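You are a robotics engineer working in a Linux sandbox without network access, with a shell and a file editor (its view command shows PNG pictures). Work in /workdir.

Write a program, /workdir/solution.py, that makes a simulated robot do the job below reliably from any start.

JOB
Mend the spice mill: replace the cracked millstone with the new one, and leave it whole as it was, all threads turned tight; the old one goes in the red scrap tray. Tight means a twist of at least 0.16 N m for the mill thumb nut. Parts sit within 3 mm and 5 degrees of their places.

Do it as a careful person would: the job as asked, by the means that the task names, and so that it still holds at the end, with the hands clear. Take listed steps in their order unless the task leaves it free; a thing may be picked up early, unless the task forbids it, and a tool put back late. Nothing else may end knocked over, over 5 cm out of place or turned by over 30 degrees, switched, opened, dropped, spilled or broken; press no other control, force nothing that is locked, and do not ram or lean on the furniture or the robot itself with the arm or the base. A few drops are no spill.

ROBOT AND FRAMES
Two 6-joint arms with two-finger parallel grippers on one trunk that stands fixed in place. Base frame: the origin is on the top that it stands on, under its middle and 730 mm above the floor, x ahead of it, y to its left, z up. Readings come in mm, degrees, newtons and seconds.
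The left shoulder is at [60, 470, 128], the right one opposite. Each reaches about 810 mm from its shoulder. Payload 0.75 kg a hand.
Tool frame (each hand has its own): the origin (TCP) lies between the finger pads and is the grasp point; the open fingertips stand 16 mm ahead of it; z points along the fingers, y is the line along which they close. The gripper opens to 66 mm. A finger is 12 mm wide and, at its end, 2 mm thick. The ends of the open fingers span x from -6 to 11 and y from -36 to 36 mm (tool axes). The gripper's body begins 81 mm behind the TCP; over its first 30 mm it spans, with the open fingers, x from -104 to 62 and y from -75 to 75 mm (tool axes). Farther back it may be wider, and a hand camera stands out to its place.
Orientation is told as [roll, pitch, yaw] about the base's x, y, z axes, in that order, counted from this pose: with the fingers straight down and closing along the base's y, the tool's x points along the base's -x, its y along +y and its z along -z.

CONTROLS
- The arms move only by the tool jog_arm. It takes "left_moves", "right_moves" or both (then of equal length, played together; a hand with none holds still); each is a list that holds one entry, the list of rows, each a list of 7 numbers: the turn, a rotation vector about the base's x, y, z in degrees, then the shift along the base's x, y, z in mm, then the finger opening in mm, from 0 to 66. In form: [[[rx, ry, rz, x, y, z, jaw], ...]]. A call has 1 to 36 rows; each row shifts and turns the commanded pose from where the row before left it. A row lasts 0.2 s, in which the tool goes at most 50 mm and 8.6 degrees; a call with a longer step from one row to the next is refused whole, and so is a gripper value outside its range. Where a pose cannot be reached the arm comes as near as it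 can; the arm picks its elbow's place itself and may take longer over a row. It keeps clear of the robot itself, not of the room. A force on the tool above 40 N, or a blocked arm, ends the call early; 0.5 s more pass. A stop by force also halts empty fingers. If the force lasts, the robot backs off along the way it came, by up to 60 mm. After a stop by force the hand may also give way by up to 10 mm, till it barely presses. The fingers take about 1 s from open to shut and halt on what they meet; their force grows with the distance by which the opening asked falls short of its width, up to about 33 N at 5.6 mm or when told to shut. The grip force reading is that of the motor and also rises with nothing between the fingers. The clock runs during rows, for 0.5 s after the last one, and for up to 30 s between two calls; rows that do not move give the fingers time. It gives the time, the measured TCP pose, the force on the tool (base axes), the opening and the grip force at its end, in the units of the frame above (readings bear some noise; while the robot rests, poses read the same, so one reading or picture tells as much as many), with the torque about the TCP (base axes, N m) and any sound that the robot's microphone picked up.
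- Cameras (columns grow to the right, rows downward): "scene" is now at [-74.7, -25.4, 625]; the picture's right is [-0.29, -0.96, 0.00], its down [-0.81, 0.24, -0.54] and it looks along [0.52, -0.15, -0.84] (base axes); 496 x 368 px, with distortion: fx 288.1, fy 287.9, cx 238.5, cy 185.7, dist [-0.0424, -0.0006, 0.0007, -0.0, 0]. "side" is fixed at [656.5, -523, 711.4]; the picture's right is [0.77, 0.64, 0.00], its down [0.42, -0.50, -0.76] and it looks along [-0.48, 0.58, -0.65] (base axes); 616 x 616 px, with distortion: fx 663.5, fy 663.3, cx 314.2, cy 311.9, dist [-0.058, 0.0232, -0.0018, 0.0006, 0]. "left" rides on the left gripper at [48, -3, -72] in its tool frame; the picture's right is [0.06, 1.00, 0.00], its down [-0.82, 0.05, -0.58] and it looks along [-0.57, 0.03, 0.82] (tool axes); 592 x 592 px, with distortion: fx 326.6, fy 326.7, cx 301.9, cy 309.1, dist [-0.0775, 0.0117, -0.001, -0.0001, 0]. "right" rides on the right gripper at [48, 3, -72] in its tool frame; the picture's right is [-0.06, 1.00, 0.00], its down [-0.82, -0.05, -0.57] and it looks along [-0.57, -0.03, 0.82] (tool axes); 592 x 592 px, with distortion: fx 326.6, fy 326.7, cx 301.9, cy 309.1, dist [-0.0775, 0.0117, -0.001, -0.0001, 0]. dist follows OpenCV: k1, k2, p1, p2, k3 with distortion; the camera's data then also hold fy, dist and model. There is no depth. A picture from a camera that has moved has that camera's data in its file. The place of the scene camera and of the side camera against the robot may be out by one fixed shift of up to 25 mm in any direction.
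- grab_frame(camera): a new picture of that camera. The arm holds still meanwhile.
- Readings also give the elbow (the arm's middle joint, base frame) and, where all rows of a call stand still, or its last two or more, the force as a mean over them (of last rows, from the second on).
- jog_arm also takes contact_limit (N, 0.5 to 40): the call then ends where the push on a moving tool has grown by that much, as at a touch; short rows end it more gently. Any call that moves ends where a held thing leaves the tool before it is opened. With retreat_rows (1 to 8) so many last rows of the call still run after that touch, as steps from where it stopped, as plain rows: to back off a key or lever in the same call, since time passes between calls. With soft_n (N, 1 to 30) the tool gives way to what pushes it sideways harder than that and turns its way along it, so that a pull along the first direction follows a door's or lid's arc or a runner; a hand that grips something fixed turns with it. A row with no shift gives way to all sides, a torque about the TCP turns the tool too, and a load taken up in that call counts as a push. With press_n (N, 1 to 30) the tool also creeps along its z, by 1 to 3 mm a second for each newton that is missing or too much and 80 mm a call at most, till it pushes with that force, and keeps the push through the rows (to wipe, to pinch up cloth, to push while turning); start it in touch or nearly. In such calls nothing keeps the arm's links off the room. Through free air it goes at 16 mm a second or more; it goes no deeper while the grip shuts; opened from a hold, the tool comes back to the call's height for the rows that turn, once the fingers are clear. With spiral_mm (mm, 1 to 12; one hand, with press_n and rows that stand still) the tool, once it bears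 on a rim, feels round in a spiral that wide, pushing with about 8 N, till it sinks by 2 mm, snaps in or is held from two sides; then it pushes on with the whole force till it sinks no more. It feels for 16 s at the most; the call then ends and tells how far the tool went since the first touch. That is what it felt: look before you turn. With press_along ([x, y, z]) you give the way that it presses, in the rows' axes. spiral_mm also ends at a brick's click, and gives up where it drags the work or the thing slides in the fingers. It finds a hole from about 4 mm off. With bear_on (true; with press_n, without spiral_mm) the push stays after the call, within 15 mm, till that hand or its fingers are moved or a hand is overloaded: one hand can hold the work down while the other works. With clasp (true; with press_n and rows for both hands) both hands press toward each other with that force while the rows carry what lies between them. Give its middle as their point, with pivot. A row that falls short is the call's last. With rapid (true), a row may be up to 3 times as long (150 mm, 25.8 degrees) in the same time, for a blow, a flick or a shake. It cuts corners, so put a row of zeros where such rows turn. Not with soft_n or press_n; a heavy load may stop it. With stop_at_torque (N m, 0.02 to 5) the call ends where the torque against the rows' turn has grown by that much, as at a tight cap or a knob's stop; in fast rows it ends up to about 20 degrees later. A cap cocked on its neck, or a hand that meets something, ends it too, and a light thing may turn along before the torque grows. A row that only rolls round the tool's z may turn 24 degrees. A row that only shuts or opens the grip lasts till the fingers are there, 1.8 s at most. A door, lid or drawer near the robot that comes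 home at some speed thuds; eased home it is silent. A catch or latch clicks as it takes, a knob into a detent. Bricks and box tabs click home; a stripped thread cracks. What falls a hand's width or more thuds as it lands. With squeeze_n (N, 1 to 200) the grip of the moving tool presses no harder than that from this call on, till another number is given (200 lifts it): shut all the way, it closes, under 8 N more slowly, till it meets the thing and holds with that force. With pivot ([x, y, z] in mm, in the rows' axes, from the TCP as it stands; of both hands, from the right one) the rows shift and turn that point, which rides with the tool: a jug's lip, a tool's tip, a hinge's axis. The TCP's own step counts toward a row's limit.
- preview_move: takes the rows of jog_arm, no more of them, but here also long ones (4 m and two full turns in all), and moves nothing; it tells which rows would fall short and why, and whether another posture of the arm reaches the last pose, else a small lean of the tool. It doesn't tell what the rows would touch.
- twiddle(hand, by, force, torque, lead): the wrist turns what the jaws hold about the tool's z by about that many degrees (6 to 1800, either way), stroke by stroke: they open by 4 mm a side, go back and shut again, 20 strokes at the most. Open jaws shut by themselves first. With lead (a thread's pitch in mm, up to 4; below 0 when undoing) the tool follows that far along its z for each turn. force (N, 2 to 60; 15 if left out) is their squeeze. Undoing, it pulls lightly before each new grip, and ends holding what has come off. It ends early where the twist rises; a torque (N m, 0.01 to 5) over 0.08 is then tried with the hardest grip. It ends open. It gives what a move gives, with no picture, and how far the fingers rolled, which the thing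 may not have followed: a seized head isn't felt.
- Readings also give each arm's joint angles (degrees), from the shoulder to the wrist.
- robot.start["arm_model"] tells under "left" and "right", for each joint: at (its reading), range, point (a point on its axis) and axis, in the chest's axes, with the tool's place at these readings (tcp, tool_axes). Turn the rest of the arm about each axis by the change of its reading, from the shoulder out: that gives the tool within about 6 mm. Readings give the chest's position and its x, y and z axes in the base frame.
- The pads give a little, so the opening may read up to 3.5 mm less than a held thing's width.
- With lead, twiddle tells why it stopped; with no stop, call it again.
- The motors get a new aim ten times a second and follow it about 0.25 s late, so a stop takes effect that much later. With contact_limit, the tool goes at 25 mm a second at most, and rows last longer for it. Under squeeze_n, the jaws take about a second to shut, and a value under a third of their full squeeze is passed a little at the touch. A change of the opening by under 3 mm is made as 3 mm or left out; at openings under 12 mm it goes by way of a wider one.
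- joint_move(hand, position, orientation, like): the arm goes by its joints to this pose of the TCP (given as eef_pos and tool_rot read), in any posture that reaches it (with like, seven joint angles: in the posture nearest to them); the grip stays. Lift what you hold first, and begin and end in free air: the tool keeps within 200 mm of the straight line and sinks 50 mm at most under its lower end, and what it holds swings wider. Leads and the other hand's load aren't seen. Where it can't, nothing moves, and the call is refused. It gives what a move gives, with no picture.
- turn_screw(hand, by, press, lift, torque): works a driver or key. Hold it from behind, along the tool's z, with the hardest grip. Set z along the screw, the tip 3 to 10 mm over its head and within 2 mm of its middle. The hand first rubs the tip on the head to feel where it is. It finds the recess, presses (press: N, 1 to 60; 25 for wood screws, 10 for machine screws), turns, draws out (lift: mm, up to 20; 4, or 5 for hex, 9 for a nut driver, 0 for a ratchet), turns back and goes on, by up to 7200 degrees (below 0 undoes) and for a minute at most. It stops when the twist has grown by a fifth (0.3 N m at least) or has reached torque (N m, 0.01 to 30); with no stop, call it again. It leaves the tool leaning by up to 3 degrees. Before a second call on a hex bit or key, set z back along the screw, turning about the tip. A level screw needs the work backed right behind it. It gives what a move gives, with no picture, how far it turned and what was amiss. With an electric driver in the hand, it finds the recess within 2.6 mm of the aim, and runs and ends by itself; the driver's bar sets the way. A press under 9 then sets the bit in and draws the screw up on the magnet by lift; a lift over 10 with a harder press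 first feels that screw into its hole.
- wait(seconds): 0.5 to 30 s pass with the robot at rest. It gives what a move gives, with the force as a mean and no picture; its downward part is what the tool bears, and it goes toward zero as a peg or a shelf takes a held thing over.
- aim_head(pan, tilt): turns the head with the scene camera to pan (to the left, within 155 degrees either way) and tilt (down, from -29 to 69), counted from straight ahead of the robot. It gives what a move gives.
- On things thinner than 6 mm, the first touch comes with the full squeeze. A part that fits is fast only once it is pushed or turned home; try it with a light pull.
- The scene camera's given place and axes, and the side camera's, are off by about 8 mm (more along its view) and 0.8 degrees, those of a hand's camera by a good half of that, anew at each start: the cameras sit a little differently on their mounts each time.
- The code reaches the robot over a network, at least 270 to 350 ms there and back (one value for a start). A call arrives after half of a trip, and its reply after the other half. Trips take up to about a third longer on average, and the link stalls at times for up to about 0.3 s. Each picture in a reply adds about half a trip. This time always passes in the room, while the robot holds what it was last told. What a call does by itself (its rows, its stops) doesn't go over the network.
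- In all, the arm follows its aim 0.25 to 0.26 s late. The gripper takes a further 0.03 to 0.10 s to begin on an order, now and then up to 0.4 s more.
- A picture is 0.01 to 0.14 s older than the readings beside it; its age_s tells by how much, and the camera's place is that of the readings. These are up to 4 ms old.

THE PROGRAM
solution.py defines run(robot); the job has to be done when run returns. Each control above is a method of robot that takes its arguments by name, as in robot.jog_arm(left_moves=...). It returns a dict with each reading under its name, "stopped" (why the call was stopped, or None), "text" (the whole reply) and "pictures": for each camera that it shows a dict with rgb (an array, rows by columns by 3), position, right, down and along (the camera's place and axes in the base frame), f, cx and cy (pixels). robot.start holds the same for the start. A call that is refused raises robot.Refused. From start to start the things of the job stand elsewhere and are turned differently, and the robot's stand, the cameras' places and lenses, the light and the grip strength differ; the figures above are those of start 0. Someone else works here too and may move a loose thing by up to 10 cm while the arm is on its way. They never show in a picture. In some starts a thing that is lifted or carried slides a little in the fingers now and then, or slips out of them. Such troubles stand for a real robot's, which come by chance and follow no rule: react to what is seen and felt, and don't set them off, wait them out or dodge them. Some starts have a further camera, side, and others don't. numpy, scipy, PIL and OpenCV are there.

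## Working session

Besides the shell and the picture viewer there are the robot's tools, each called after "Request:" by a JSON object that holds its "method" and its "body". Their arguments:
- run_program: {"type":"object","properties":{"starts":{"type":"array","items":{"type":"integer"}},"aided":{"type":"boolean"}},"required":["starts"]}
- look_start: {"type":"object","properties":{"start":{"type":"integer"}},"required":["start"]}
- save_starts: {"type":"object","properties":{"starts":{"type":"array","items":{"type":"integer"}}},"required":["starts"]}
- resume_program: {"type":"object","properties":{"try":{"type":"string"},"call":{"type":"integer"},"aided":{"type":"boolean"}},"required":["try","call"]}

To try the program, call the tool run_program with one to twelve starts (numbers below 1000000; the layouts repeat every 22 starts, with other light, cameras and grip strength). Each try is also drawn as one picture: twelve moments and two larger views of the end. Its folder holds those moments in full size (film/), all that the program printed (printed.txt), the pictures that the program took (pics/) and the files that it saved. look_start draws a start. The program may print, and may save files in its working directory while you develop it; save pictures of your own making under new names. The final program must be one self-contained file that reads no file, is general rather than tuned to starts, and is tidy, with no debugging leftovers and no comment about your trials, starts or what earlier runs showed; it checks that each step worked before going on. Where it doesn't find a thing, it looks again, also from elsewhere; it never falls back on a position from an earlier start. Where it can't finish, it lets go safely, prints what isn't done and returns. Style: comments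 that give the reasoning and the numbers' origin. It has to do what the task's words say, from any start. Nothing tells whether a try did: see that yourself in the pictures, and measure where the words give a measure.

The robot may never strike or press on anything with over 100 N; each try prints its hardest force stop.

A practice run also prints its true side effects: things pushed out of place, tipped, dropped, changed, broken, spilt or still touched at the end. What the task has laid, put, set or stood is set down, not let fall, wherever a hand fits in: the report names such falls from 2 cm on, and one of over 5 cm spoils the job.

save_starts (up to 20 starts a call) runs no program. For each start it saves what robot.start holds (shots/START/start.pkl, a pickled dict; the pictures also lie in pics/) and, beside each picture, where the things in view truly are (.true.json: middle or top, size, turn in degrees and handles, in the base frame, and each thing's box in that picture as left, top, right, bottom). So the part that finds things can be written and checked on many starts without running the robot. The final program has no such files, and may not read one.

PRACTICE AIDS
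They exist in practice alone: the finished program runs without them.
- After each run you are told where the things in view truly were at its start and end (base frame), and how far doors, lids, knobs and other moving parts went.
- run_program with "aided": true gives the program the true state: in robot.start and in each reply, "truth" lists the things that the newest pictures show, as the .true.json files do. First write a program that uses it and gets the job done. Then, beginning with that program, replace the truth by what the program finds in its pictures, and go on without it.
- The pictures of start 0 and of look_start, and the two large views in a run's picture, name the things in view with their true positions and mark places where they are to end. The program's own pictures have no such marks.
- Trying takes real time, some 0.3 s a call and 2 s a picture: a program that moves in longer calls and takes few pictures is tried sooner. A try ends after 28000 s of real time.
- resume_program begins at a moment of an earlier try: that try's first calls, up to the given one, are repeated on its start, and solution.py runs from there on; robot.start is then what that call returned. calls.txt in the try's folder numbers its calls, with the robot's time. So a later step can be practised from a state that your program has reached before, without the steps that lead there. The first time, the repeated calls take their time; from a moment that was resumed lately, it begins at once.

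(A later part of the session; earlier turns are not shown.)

```bash
cd /workdir && python3 tmp/mk.py tmp/x_mix.py && python3 tmp/names.py; cat src/a_geom.py src/b_shape.py src/c_parts.py
```

```text
undefined set()
attrs set()
unused set()
import functools
import itertools

import cv2
import numpy as np
from scipy.optimize import lsq_linear
from scipy.spatial.transform import Rotation

# --------------------------------------------------------------------------
# Geometry.  Millimetres and degrees throughout; a pose is a 4 x 4 matrix.
# --------------------------------------------------------------------------

UP = np.array([0.0, 0.0, 1.0])
FINGERS_DOWN = np.diag([-1.0, 1.0, -1.0])   # the tool at roll = pitch = yaw = 0


class Trouble(Exception):
    """A step did not work out."""


class OutOfReach(Trouble):
    """The arm would meet a stop or the robot's own body."""


def turn(vector):
    """Rotation matrix of a rotation vector."""
    return cv2.Rodrigues(np.radians(np.asarray(vector, float)))[0]


def turn_vector(matrix):
    return Rotation.from_matrix(matrix[:3, :3]).as_rotvec(degrees=True)


def pose(place=(0, 0, 0), rotation=None):
    matrix = np.eye(4)
    matrix[:3, 3] = place
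    if rotation is not None:
        matrix[:3, :3] = rotation
    return matrix


def upright(place, yaw=0.0):
    return pose(place, turn([0, 0, yaw]))


def raised(matrix, height):
    """The pose moved up along the base's z."""
    return pose(height * UP) @ matrix


def flat(matrix):
    """The pose stood upright on the table."""
    return upright(matrix[:3, 3] * [1, 1, 0], yaw_of(matrix))


def inverse(matrix):
    back = matrix[:3, :3].T
    return pose(-back @ matrix[:3, 3], back)


def carry(matrix, points):
    return np.asarray(points, float) @ matrix[:3, :3].T + matrix[:3, 3]


def nudged(matrix, change, pivot):
    """The pose turned by change[3:] about a pivot, then shifted by change[:3]."""
    rotation = turn(change[3:])
    return pose(pivot - rotation @ pivot + change[:3], rotation) @ matrix


def squared(matrix):
    """The nearest true rotation to a matrix of rounded numbers."""
    left, _, right = np.linalg.svd(matrix)
    return left @ right


def bearing(vector):
    return np.degrees(np.arctan2(vector[1], vector[0]))


def heading(angle):
    return np.array([np.cos(np.radians(angle)), np.sin(np.radians(angle)), 0.0])


def yaw_of(matrix):
    return bearing(matrix[:3, 0])


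def tilt_of(matrix):
    return np.degrees(np.arccos(np.clip(matrix[2, 2], -1, 1)))


def wrap(angle, period=360.0):
    return (angle + period / 2) % period - period / 2


def length(vectors):
    return np.linalg.norm(vectors, axis=-1)


# --------------------------------------------------------------------------
# Shapes: where a part is solid, and which edges it shows to a camera.
# --------------------------------------------------------------------------

SKIN = 0.35   # solids are shrunk by this much so that they don't hide their own edges


def line(start, end, spacing=2.5):
    """Points and tangents along a straight edge."""
    start, end = np.array(start, float), np.array(end, float)
    count = max(3, int(length(end - start) / spacing))
    share = (np.arange(count) + 0.5) / count
    return (start + share[:, None] * (end - start),
            np.tile((end - start) / length(end - start), (count, 1)))


def ring(radius, z, centre=(0, 0)):
    count = int(14 + 1.3 * radius)
    angle = np.arange(count) * 2 * np.pi / count
    cos, sin = np.cos(angle), np.sin(angle)
    return (np.column_stack([centre[0] + radius * cos, centre[1] + radius * sin, np.full(count, z)]),
            np.column_stack([-sin, cos, 0 * angle]))


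class Lathe:
    """A turned body.  Its profile is a loop of (radius, z, marks): 'r' marks a
    corner that shows as a ring, 'w' an outer wall from there to the next corner."""

    def __init__(self, profile, centre=(0.0, 0.0)):
        self.profile, self.centre = profile, np.array(centre, float)
        corners = np.array([corner[:2] for corner in profile], float)
        self.low, (self.radius, self.top) = corners[:, 1].min() - 1, corners.max(0)
        cells = (corners - [0, self.low]) * 8
        grid = np.zeros((int(cells[:, 1].max()) + 9, int(cells[:, 0].max()) + 9), np.uint8)
        cv2.fillPoly(grid, [np.round(cells).astype(np.int32)], 1)
        self.grid = cv2.distanceTransform(grid, cv2.DIST_L2, 3) > 8 * SKIN + 1

    def solid(self, points):
        radius = np.hypot(points[..., 0] - self.centre[0], points[..., 1] - self.centre[1])
        column = np.minimum(radius * 8, self.grid.shape[1] - 1).astype(int)
        row = np.clip((points[..., 2] - self.low) * 8, 0, self.grid.shape[0] - 1).astype(int)
        return self.grid[row, column]

    def gaps(self, points):
        return np.max([length(points[:, :2] - self.centre) - self.radius,
                       points[:, 2] - self.top, self.low - points[:, 2]], 0)

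    def edges(self, eye):
        found = []
        away = eye[:2] - self.centre
        for (r0, z0, marks), (r1, z1, _) in zip(self.profile, self.profile[1:] + self.profile[:1]):
            if 'r' in marks:
                found.append(ring(r0, z0, self.centre))
            if 'w' in marks:
                # A cone's outline is where the line of sight grazes it.
                cosine = (r0 + (r1 - r0) * (eye[2] - z0) / (z1 - z0)) / max(length(away), 1e-6)
                for sign in (1, -1) if abs(cosine) < 1 else ():
                    out = heading(bearing(away) + sign * np.degrees(np.arccos(cosine)))[:2]
                    found.append(line([*(self.centre + r0 * out), z0], [*(self.centre + r1 * out), z1]))
        return found


class Prism:
    """An upright prism on a convex outline (corners counter-clockwise).  Corners
    that are rounded on the real part are left out of the edges by 'trim'."""

    def __init__(self, corners, z0, z1, levels, trim=0.0, spacing=2.5):
        self.corners, self.z0, self.z1 = np.array(corners, float), z0, z1
        ends = np.roll(self.corners, -1, 0)
        along = (ends - self.corners) / length(ends - self.corners)[:, None]
        self.normals = along[:, ::-1] * [1, -1]
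        self.offsets = (self.normals * self.corners).sum(1)
        self.lines = [line([*a, z], [*b, z], spacing) for z in levels
                      for a, b in zip(self.corners + trim * along, ends - trim * along)]
        if not trim:
            self.lines += [line([*corner, z0], [*corner, z1], spacing) for corner in self.corners]

    def solid(self, points):
        within = (points[..., 2] > self.z0 + SKIN) & (points[..., 2] < self.z1 - SKIN)
        within[within] = (points[within][:, :2] @ self.normals.T < self.offsets - SKIN).all(-1)
        return within

    def gaps(self, points):
        return np.maximum((points[:, :2] @ self.normals.T - self.offsets).max(1), points[:, 2] - self.z1)

    def edges(self, eye):
        return self.lines


class Marks:
    """Edges with no body of their own: a hole's mouth, a printed spot."""

    def __init__(self, lines):
        self.lines = lines

    def solid(self, points):
        return np.zeros(points.shape[:-1], bool)

    def gaps(self, points):
        return np.full(len(points), np.inf)

    def edges(self, eye):
        return self.lines


def polygon(sides, across_flats):
    """Corners of a regular polygon that has a flat facing along x."""
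    radius = across_flats / 2 / np.cos(np.pi / sides)
    return radius * np.array([heading((k + 0.5) * 360 / sides)[:2] for k in range(sides)])


class Shape:
    """Bodies that move as one, each with its pose in the shape's frame."""

    def __init__(self, bodies, height):
        self.bodies = [body if isinstance(body, tuple) else (body, np.eye(4)) for body in bodies]
        self.height = height

    def solid(self, points):
        return np.any([body.solid(carry(inverse(at), points)) for body, at in self.bodies], 0)

    def gaps(self, points):
        """About how far the points are from the shape, with turned bodies taken as full cylinders."""
        return np.min([body.gaps(carry(inverse(at), points)) for body, at in self.bodies], 0)

    def edges(self, eye):
        return [(carry(at, points), tangents @ at[:3, :3].T) for body, at in self.bodies
                for points, tangents in body.edges(carry(inverse(at), eye))]

    def stuff(self):
        """A few hundred points spread through the shape's solid."""
        corners = np.vstack([points for points, _ in self.edges(1000 * UP)])
        points = np.random.default_rng(0).uniform(corners.min(0), corners.max(0), (6000, 3))
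        return points[self.solid(points)][:300]

    def foot(self, at):
        """The point under the shape's middle at the height of its lowest edge."""
        points = carry(at, np.vstack([points for points, _ in self.edges(1000 * UP)]))
        return np.r_[(points.min(0) + points.max(0))[:2] / 2, points[:, 2].min()]

    def laid(self, place, tilt, towards, spin=0):
        """The pose in which it rests on a place with its top tilted towards a bearing."""
        at = pose(rotation=turn(tilt * heading(towards + 90)) @ turn((towards + spin) * UP))
        return pose(place - self.foot(at)) @ at


class Fingers:
    """Both fingers in the tool frame.  The corners were triangulated from hand
    camera pictures at several openings: the tip, 16 mm ahead of the TCP, spans
    x = -1.5 to 8.4; the inner face recedes by 1 in 10 and the back by 4.4 in 10."""

    height = 0.0

    def __init__(self, opening):
        self.half = opening / 2

    def solid(self, points):
        x, y, back = points[..., 0], abs(points[..., 1]) - self.half, 16 - points[..., 2]
        bulge = np.clip(back - 38, 0, 12) * 1.2
        return ((back > -0.7) & (back < 75) & (y > 0.1 * back - 0.7) & (y < 2.2 + 0.46 * back + bulge)
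                & (x > -2.3 - 0.37 * back) & (x < 9.2 + 0.2 * back + bulge))

    def edges(self, eye):
        edges = [line([7.0, 0, 16], [0.0, 0, 16], 1.0),
                 line([-2.25, 0.11, 13.9], [-25.8, 6.7, -50], 3.0),
                 line([8.7, 2.08, 14.3], [16.45, 19.5, -25], 2.0)]
        return [((points + [0, self.half, 0]) * [1, sign, 1], tangents * [1, sign, 1])
                for sign in (1, -1) for points, tangents in edges]

    def hull(self):
        """Points along the fingers' four long edges."""
        return np.array([(x, sign * (self.half + y), 16 - back) for back in (0, 4, 10, 18, 28, 40, 55, 70)
                         for x in (-1.5 - 0.37 * back, 8.4 + 0.2 * back)
                         for y in (0.1 * back, 2 + 0.46 * back) for sign in (1, -1)])


# Points round the rest of the gripper, from the task's figures: the fingers' rail, the mount
# that stands out on one side, the camera on the other, and the wrist behind them.
GRIPPER = np.array([*itertools.product((-30, 0, 30), (-75, -45, 45, 75), (-81, -111)),
                    *itertools.product((-104, -80, -55), (-30, 0, 30), (-81, -111)),
                    *itertools.product((40, 62), (-12, 12), (-70,)),
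                    *itertools.product((-35, 35), (-35, 35), (-160, -210))], float)


# --------------------------------------------------------------------------
# The parts.  Sizes come from fitting these models to hand camera pictures
# taken from all round.  Each origin is the middle of the part's underside.
# --------------------------------------------------------------------------

def hexagon(z0, z1, across_flats=15.1):
    return Prism(polygon(6, across_flats), z0, z1, (z0, z1), spacing=1.5)


# A square plinth with the fixed bed stone and the spindle.
BASE = Shape([Prism(polygon(4, 132), 0, 30.2, (0, 30.2), trim=10, spacing=6),
              Prism(polygon(4, 126.3), 30, 33.6, (33.6,), trim=10, spacing=6),
              Lathe([(0, 33, ''), (45.2, 33.6, 'rw'), (45.2, 49.6, 'r'), (43.2, 52, 'r'), (3.95, 52, 'w'),
                     (3.95, 150, 'w'), (3.95, 162, ''), (3, 162.9, 'r'), (0, 162.9, '')])], 163)
STONE = Shape([Lathe([(4.4, 0, ''), (42, 0, 'rw'), (42, 18.1, 'r'), (40, 20.4, 'r'), (13, 20.4, 'rw'),
                      (13, 33, 'r'), (4.4, 33, '')]),
               hexagon(33, 41.1),
               Marks([ring(4.4, 41.1)] + [ring(3.1, 20.4, 17.1 * heading(60 * k)) for k in range(6)])], 41)
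SLEEVE = Shape([Lathe([(4.5, 0, ''), (12.4, 0, 'rw'), (12.4, 8.8, 'r'), (10.05, 9.5, 'w'), (10.05, 54.4, 'r'),
                       (4.5, 54.4, '')]),
                hexagon(54.4, 65.7), Marks([ring(4.5, 65.7)])], 66)
HOOD = Shape([Lathe([(46.2, 0, 'r'), (49.8, 0, ''), (49.8, 2.1, 'r'), (47.9, 2.2, 'w'), (47.9, 41.3, 'r'),
                     (46.2, 44.9, 'rw'), (23, 54.5, 'rw'), (23, 67.5, 'r'), (20.9, 67.5, 'r'), (20.9, 53, 'r'),
                     (40, 36, '')])], 68)
HOPPER = Shape([Lathe([(16.3, 0, 'r'), (19, 0, 'rw'), (19, 10, ''), (23.1, 10, 'w'), (28.7, 17.8, 'rw'),
                       (28.7, 36.2, 'r'), (26.6, 36.2, 'r'), (26.6, 20.5, 'r'), (16.3, 11.4, 'r')])], 36)
# The crank's arm runs along its x, from the hub with the six-sided hole to the knob.
CRANK = Shape([Lathe([(9.3, 0, ''), (13.05, 0, 'rw'), (13.05, 12, 'r'), (9.3, 12, '')]),
               Marks(Prism(polygon(6, 15.6), 12, 12, (12,), trim=0.3, spacing=1.5).lines),
               Prism([(10, -6.9), (76, -6.9), (76, 6.9), (10, 6.9)], 0, 4, ()),
               Marks([line((14, y, 4), (58, y, 4)) for y in (-6.9, 6.9)]),
               Lathe([(0, 4, ''), (6, 9, ''), (10, 17, 'w'), (10, 31.5, 'rw'), (5, 37, 'r'), (0, 37, '')], (66, 0))],
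              12)
NUT = Shape([Lathe([(4.25, 0, ''), (10.8, 0, 'rw'), (10.8, 4.5, ''), (14.9, 4.5, 'rw'), (14.9, 13.5, ''),
                    (14.2, 14.8, 'r'), (4.25, 14.8, 'r')])], 15)
TRAY = Shape([Prism(polygon(4, 2) * [76, 66], 0, 12, (0,), trim=16, spacing=5),
              Prism(polygon(4, 2) * [79, 69], 12, 30, (30,), trim=16, spacing=5)], 30)

# Things that are only kept clear of: the tray's walls, the robot's post and the foot of an arm.
WALLS = Shape([Prism(polygon(4, 2) * size + sign * np.array(middle), 0, 30, ())
               for size, middle in (((79, 3), (0, 66)), ((3, 69), (76, 0))) for sign in (1, -1)], 30)
POST = Shape([Lathe([(0, 0, ''), (radius, 0, ''), (radius, top, ''), (0, top, '')])
              for radius, top in ((56, 70), (28, 600))], 600)
FOOT = Shape([Lathe([(0, 0, ''), (radius, 0, ''), (radius, top, ''), (0, top, '')])
              for radius, top in ((105, 22), (55, 200))], 200)

# The least and the greatest tints (see View.tints) that each shape shows, glints and shade included.
PALE, BRASS = ((0.03, 0.0, -0.6), (0.3, 0.4, 1)), ((0.18, -4, -1.2), (0.7, 0.05, 1))
TINTS = {STONE: PALE, SLEEVE: PALE, HOOD: BRASS, NUT: BRASS, HOPPER: ((-4, 0.3, -2), (-0.05, 2, 1)),
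         CRANK: ((0.04, -0.35, -2), (0.55, 0.35, 0.3))}

SPINDLE_TOP = 163.0
TRAY_FLOOR = 4.0


class Part:
    """A loose part, how it is handled, and what is known about it.

    radius  half its greatest width
    seat    height of its underside on the mill
    hold    height on the part at which the pads take it
    width   its width there
    squeeze the grip in N: all there is for metal and stone, less for the thin hopper
    tight   heights of its underside at which it has to pass a close fit
    period  the turn after which it fits again (None for round parts)
    rests   the ways it can lie when it has fallen over: its tilt, and its turn about its own axis"""

    def __init__(self, name, shape, radius, seat, hold, width, squeeze, tight, period=None, rests=()):
        self.name, self.shape, self.radius, self.seat, self.hold = name, shape, radius, seat, hold
        self.width, self.squeeze, self.tight, self.period, self.rests = width, squeeze, tight, period, rests
        self.at = np.eye(4)             # where it was last seen off the mill
        self.on_mill = pose(seat * UP)  # its pose in the mill's frame
        self.hand = None                # the hand that has set it aside
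        self.lost = False               # whether it has to be looked for, and perhaps stood up again
        self.awkward = False            # whether it lies where it cannot be taken in the usual way
        self.tried = []                 # poses of the tool in which picking it up has failed
```

```bash
cd /workdir && cat src/d_view.py src/f_scene.py
```

```text
# --------------------------------------------------------------------------
# Pictures, and fitting a shape's edges to them.
# --------------------------------------------------------------------------

class Fit:
    """A pose found in a picture.  'support' is the share of the edge points that
    should be in sight and do lie on an edge, 'spread' the covariance of the pose."""

    def __init__(self, at, support=0.0, count=0, score=0.0, spread=None):
        self.at, self.support, self.count, self.score, self.spread = at, support, count, score, spread


class View:
    """One picture with its camera.  'at' is the camera's pose (x right, y down,
    z ahead) and 'blinds' lists the (shape, pose) pairs that may hide things."""

    def __init__(self, picture):
        self.rgb = np.ascontiguousarray(picture['rgb'][..., :3])
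        self.size = np.array(self.rgb.shape[1::-1])
        self.focal = np.array([picture['f'], picture.get('fy', picture['f'])], float)
        self.middle = np.array([picture['cx'], picture['cy']], float)
        self.lens = np.array(picture.get('dist', np.zeros(5)), float)
        self.at = pose(picture['position'],
                       squared(np.column_stack([picture[axis] for axis in ('right', 'down', 'along')])))
        self.blinds = []
        # The square root gives edges in the shade a weight like that of lit ones.
        self.tone = cv2.GaussianBlur(16 * np.sqrt(self.rgb.astype(np.float32) + 4), (0, 0), 0.7)
        self.ridges = {}

    def tints(self):
        """Logarithms of red over green, of blue over green and of green, counted
        from those of the green table top; so light and colour cast drop out."""
        light = np.log(cv2.GaussianBlur(self.rgb.astype(np.float32), (0, 0), 1) + 6)
        tints = np.dstack([light[..., 0] - light[..., 1], light[..., 2] - light[..., 1], light[..., 1]])
        lit = tints[::3, ::3][light[::3, ::3, 1] > np.log(45)]
        green = -lit[:, 0] - 0.25 * np.maximum(lit[:, 1], -0.4)
        table = np.median(lit[green >= np.percentile(green, 80)], 0)
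        return tints - np.median(lit[abs(lit - table)[:, :2].max(1) < 0.1], 0)

    def project(self, points):
        local = (np.asarray(points, float) - self.at[:3, 3]) @ self.at[:3, :3]
        depth = np.maximum(local[..., 2], 1.0)
        x, y = local[..., 0] / depth, local[..., 1] / depth
        r2 = np.minimum(x * x + y * y, 3.0)
        k1, k2, p1, p2, k3 = self.lens
        gain = 1 + r2 * (k1 + r2 * (k2 + r2 * k3))
        return np.stack([x * gain + 2 * p1 * x * y + p2 * (r2 + 2 * x * x),
                         y * gain + 2 * p2 * x * y + p1 * (r2 + 2 * y * y)], -1) * self.focal + self.middle

    def holds(self, pixels, margin=0):
        return ((pixels >= margin) & (pixels <= self.size - 1 - margin)).all(-1)

    def in_sight(self, points, blinds):
        """Which points lie in the picture with no solid between them and the lens."""
        seen = self.holds(self.project(points), 5)
        towards = self.at[:3, 3] - points
        far = length(towards)
        # Fine steps near the point, where its own part hides it; coarser ones beyond.
        steps = np.cumsum(np.linspace(0.6, 3.4, 130))
        for shape, at in blinds:
            ids = np.flatnonzero(seen)
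            share = np.minimum(steps / far[ids, None], 0.9)
            path = points[ids, None] + share[..., None] * towards[ids, None]
            seen[ids] = ~shape.solid(carry(inverse(at), path)).any(1)
        return seen

    def outline(self, shape, at, blinds=()):
        """The shape's edge points in sight, in its own frame, with their tangents."""
        edges = shape.edges(carry(inverse(at), self.at[:3, 3]))
        points, tangents = (np.vstack(part) for part in zip(*edges))
        own = [] if isinstance(shape, Fingers) else [(shape, at)]
        seen = self.in_sight(carry(at, points), own + list(blinds) + self.blinds)
        return points[seen], tangents[seen]

    def across(self, points, tangents, at):
        """Pixels of edge points, and unit normals of the edges there."""
        pixels = self.project(carry(at, points))
        along = self.project(carry(at, points + 0.1 * tangents)) - pixels
        return pixels, along[:, ::-1] * [1, -1] / (length(along)[:, None] + 1e-9)

    def steps_across(self, pixels, normals, reach):
        """Offsets and weights of the four clearest colour steps along each normal."""
        offsets = np.arange(-reach - 1, reach + 1.01, 0.5)
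        probes = pixels[:, None] + offsets[:, None] * normals[:, None]
        along = (normals[:, ::-1] * [1, -1])[:, None]
        profile = sum(cv2.remap(self.tone, (probes + k * along).astype(np.float32), None, cv2.INTER_LINEAR,
                                borderMode=cv2.BORDER_REPLICATE) for k in (-1.5, -0.5, 0.5, 1.5)) / 4
        slope = length(profile[:, 2:] - profile[:, :-2])
        before, here, after = slope[:, :-2], slope[:, 1:-1], slope[:, 2:]
        peaks = np.where((here >= after) & (here > before), here, 0)
        exact = offsets[2:-2] + 0.25 * (before - after) / np.minimum(before - 2 * here + after, -1e-6)
        best = np.argsort(-peaks, 1)[:, :4]
        strength = np.take_along_axis(peaks, best, 1)
        # Grain stays under a slope of about 2.5 a pixel; from 14 on a step is beyond doubt.
        weight = np.sqrt(np.clip((strength - 2.5) / 11.5, 0, 1))
        return np.where(strength > 0, np.take_along_axis(exact, best, 1), 0), weight

    def ridge_maps(self, slack):
        """Edge strength for eight directions, each edge widened by 'slack' pixels."""
        if slack not in self.ridges:
            soft = cv2.GaussianBlur(self.tone, (0, 0), 1.0)
            dx, dy = cv2.Sobel(soft, -1, 1, 0) / 8, cv2.Sobel(soft, -1, 0, 1) / 8
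            slopes = np.array([length(dx * np.float32(c) + dy * np.float32(s))
                               for c, s, _ in (heading(22.5 * k) for k in range(8))])
            clear = np.sqrt(np.clip((slopes - 1.5) / 9, 0, 1)) * (slopes / (slopes.max(0) + 1e-6)) ** 8
            disc = cv2.getStructuringElement(cv2.MORPH_ELLIPSE, (2 * slack + 1,) * 2)
            self.ridges[slack] = np.array([cv2.blur(cv2.dilate(layer, disc), (slack + 1 | 1,) * 2)
                                           for layer in clear])
        return self.ridges[slack]

    def sweep(self, shape, guess, shifts, blinds=(), slack=2, keep=4):
        """Coarse search: the best few distinct poses among the guess's shifts."""
        points, tangents = self.outline(shape, guess, blinds)
        if len(points) < 10:
            return [(0.0, guess)]
        points, tangents = (part[::len(points) // 250 + 1] for part in (points, tangents))
        normals = self.across(points, tangents, guess)[1]
        layer = np.round(np.degrees(np.arctan2(normals[:, 1], normals[:, 0])) / 22.5).astype(int) % 8
        pixels = np.round(self.project(carry(guess, points) + shifts[:, None])).astype(int)
        inside = self.holds(pixels)
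        pixels = np.clip(pixels, 0, self.size - 1)
        scores = (self.ridge_maps(slack)[layer, pixels[..., 1], pixels[..., 0]] * inside).mean(1)
        found = []
        for _ in range(keep):
            best = scores.argmax()
            if scores[best] <= 0:
                break
            found.append((scores[best], pose(shifts[best]) @ guess))
            scores[abs(pixels[:, ::10] - pixels[best, ::10]).max(-1).mean(1) < 2 * slack + 1] = 0
        return found or [(0.0, guess)]

    def refine(self, shape, start, prior, doubt, blinds=(), reaches=(7, 4, 2.5)):
        """Pull the shape's edges onto the picture's.  'doubt' gives the standard
        deviations of the prior pose: three shifts, three turns about its middle."""
        at, stiffness = start, np.diag(1 / np.asarray(doubt, float) ** 2)
        middle = shape.height / 2 * UP
        for stage, reach in enumerate(reaches):
            if stage != 1:
                points, tangents = self.outline(shape, at, blinds)
            if len(points) < 10:
                return Fit(start)
            anchors, normals = self.across(points, tangents, at)
            offsets, weights = self.steps_across(anchors, normals, reach)
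            rows = np.arange(len(points))
            for width in reach * np.array([0.6, 0.45, 0.33, 0.27]):
                world, pivot = carry(at, points), carry(at, middle)
                pixels = self.project(world)
                gaps = offsets - ((pixels - anchors) * normals).sum(1)[:, None]
                belief = weights * np.exp(-0.5 * (gaps / width) ** 2)
                choice = belief.argmax(1)
                gap, belief = gaps[rows, choice], belief[rows, choice]
                moves = [np.broadcast_to(axis, world.shape) for axis in np.eye(3)]
                moves += [np.cross(np.radians(axis), world - pivot) for axis in np.eye(3)]
                slopes = np.column_stack([((self.project(world + 0.05 * move) - pixels) * normals).sum(1) / 0.05
                                          for move in moves])
                # Neighbouring points share their errors, so each counts as if good to 1.5 px.
                weighted = slopes.T * belief / 1.5 ** 2
                strayed = np.r_[pivot - carry(prior, middle), turn_vector(at @ inverse(prior))]
                firmness = weighted @ slopes + stiffness
                at = nudged(at, np.linalg.solve(firmness, weighted @ gap - stiffness @ strayed), pivot)
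        support = np.mean((abs(gap) < 1.0) & (belief > 0.15))
        penalty = 0.5 * strayed @ stiffness @ strayed
        return Fit(at, support, len(points), (belief.sum() - penalty) / (len(points) + 10), np.linalg.inv(firmness))

    def starts(self, shape, guesses, within, blinds, tries):
        """The likeliest poses up to 'within' mm sideways of these guesses."""
        # Steps of about three pixels, coarser (with wider edges) for a wide search.
        pixel = length(carry(guesses[0], shape.height / 2 * UP) - self.at[:3, 3]) / self.focal[0]
        slack = int(np.clip(within / pixel / 25, 2, 5))
        ticks = np.arange(0, within + 1e-6, 1.4 * slack * pixel)
        ticks = np.r_[-ticks[:0:-1], ticks]
        shifts = np.array([(x, y, 0) for x in ticks for y in ticks])
        starts = [start for guess in guesses for start in self.sweep(shape, guess, shifts, blinds, slack, min(tries, 5))]
        return [at for _, at in sorted(starts, key=lambda start: -start[0])[:tries]]

    def find(self, shape, prior, doubt, within, yaws=(0,), blinds=(), tries=3):
        """Search sideways and over some yaws, then refine."""
        starts = self.starts(shape, [prior @ upright((0, 0, 0), yaw) for yaw in yaws], within, blinds, tries)
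        return max((self.refine(shape, start, prior, doubt, blinds) for start in starts), key=lambda fit: fit.score)

    def settle(self, shape, fit, prior, doubt, pivot, blinds=()):
        """Rings look much alike when a part is tilted and shifted together, so a fit
        can stick there.  Jog it about a point of the part for as long as that helps."""
        for size in (1.0, 1.0, 0.5, 0.5):
            point, before = carry(fit.at, pivot), fit
            sight = (point - self.at[:3, 3]) / length(point - self.at[:3, 3])
            jogs = np.array([[*(4 * sight), 0, 0, 0], [0, 0, 0, *(5 * self.at[:3, 0])],
                             [0, 0, 0, *(5 * np.cross(self.at[:3, 0], UP))]])
            fit = max([fit] + [self.refine(shape, nudged(fit.at, size * jog, point), prior, doubt, blinds, (10, 5, 2.5))
                               for jog in (*jogs, *-jogs)], key=lambda other: other.score)
            if fit.score < before.score + 0.01 and fit.support > 0.6:
                break
        return fit


# --------------------------------------------------------------------------
# The table as a whole: colours laid out on a ground plan.
# --------------------------------------------------------------------------

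CELL = 5.0
GROUND = np.stack(np.meshgrid(np.arange(-450, 850, CELL), np.arange(-850, 850, CELL), [0.0], indexing='ij'), -1)[:, :, 0]


def cell_of(place):
    """Index into a ground plan."""
    index = np.round((np.asarray(place)[..., :2] - GROUND[0, 0, :2]) / CELL).astype(int)
    return tuple(np.moveaxis(np.clip(index, 0, np.array(GROUND.shape[:2]) - 1), -1, 0))


def disc(radius):
    return cv2.getStructuringElement(cv2.MORPH_ELLIPSE, (2 * int(radius / CELL) + 1,) * 2)


def room_round(blocked):
    """For each cell, the distance to the nearest blocked one."""
    return CELL * cv2.distanceTransform((~blocked).astype(np.uint8), cv2.DIST_L2, 5)


class Plan:
    """What one picture shows of the table."""

    def __init__(self, view):
        self.view = view
        red, blue, bright = np.moveaxis(view.tints, -1, 0)
        # Measured from the table's: stone and paper +0.17 in both; brass +0.4 and
        # under -0.3; the tray over +0.9 in red.  The table strays by 0.08 and 0.11.
        self.masks = {'table': (red > -0.15) & (red < 0.085) & (blue > -0.3) & (blue < 0.09) & (bright > -1.1),
                      'white': (red > 0.05) & (red < 0.3) & (blue > 0.07) & (blue < 0.4) & (bright > 0),
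                      'brass': (red > 0.2) & (red < 0.7) & (blue < -0.2) & (bright > -0.9),
                      'red': (red > 0.6) & (blue > -0.5) & (bright > -1.6)}
        self.bare = cv2.morphologyEx(self.layer('table', 0), cv2.MORPH_OPEN, disc(10)) > 0.5
        cells = np.argwhere(cv2.morphologyEx(self.bare.astype(np.uint8), cv2.MORPH_OPEN, disc(25)))
        self.top = np.zeros(self.bare.shape, np.uint8)
        if len(cells):
            cv2.fillConvexPoly(self.top, cv2.convexHull(cells[:, ::-1].astype(np.int32)), 1)

    def layer(self, colour, z):
        """Which cells show this colour, for things at the height z."""
        points = GROUND + z * UP
        local = (points - self.view.at[:3, 3]) @ self.view.at[:3, :3]
        seen = cv2.remap(self.masks[colour].astype(np.float32), self.view.project(points).astype(np.float32),
                         None, cv2.INTER_NEAREST, borderValue=0)
        return seen * (local[..., 2] > 0.6 * length(local[..., :2]))

    def patches(self, colour, z, radius, keep=4):
        """Middles of patches of this colour and size on the table, the clearest first."""
        inner, outer = disc(radius), disc(1.7 * radius)
        layer = self.layer(colour, z)
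        inside, whole = (cv2.filter2D(layer, -1, kernel.astype(np.float32)) for kernel in (inner, outer))
        clear = inside / inner.sum() - 2 * (whole - inside) / (outer.sum() - inner.sum())
        clear *= cv2.dilate(self.top, disc(30))
        found = []
        while len(found) < keep and clear.max() > 0.15:
            found.append(GROUND[np.unravel_index(clear.argmax(), clear.shape)])
            clear[length(GROUND - found[-1]) < 1.5 * radius] = 0
        return found

    def find(self, shape, colour, z, radius, yaws, least=0.55):
        """The best fit of a shape among the patches of its colour, or None."""
        fits = [self.view.find(shape, upright(place), (25, 25, 15, 1.5, 1.5, 180), 40, yaws, tries=5)
                for place in self.patches(colour, z, radius)]
        return max((fit for fit in fits if fit.support > least), key=lambda fit: fit.score, default=None)

    def leaflet(self):
        """The cells taken up or hidden by the tall paper leaflet: white, and twice a stone's size."""
        white = cv2.morphologyEx(self.layer('white', 0), cv2.MORPH_CLOSE, disc(20))
        labels = cv2.connectedComponents(cv2.morphologyEx(white, cv2.MORPH_OPEN, disc(15)).astype(np.uint8))[1]
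        on_table = np.bincount(labels[self.top > 0], minlength=labels.max() + 1) * CELL ** 2
        return (on_table[labels] > 11000) & (labels > 0)
```

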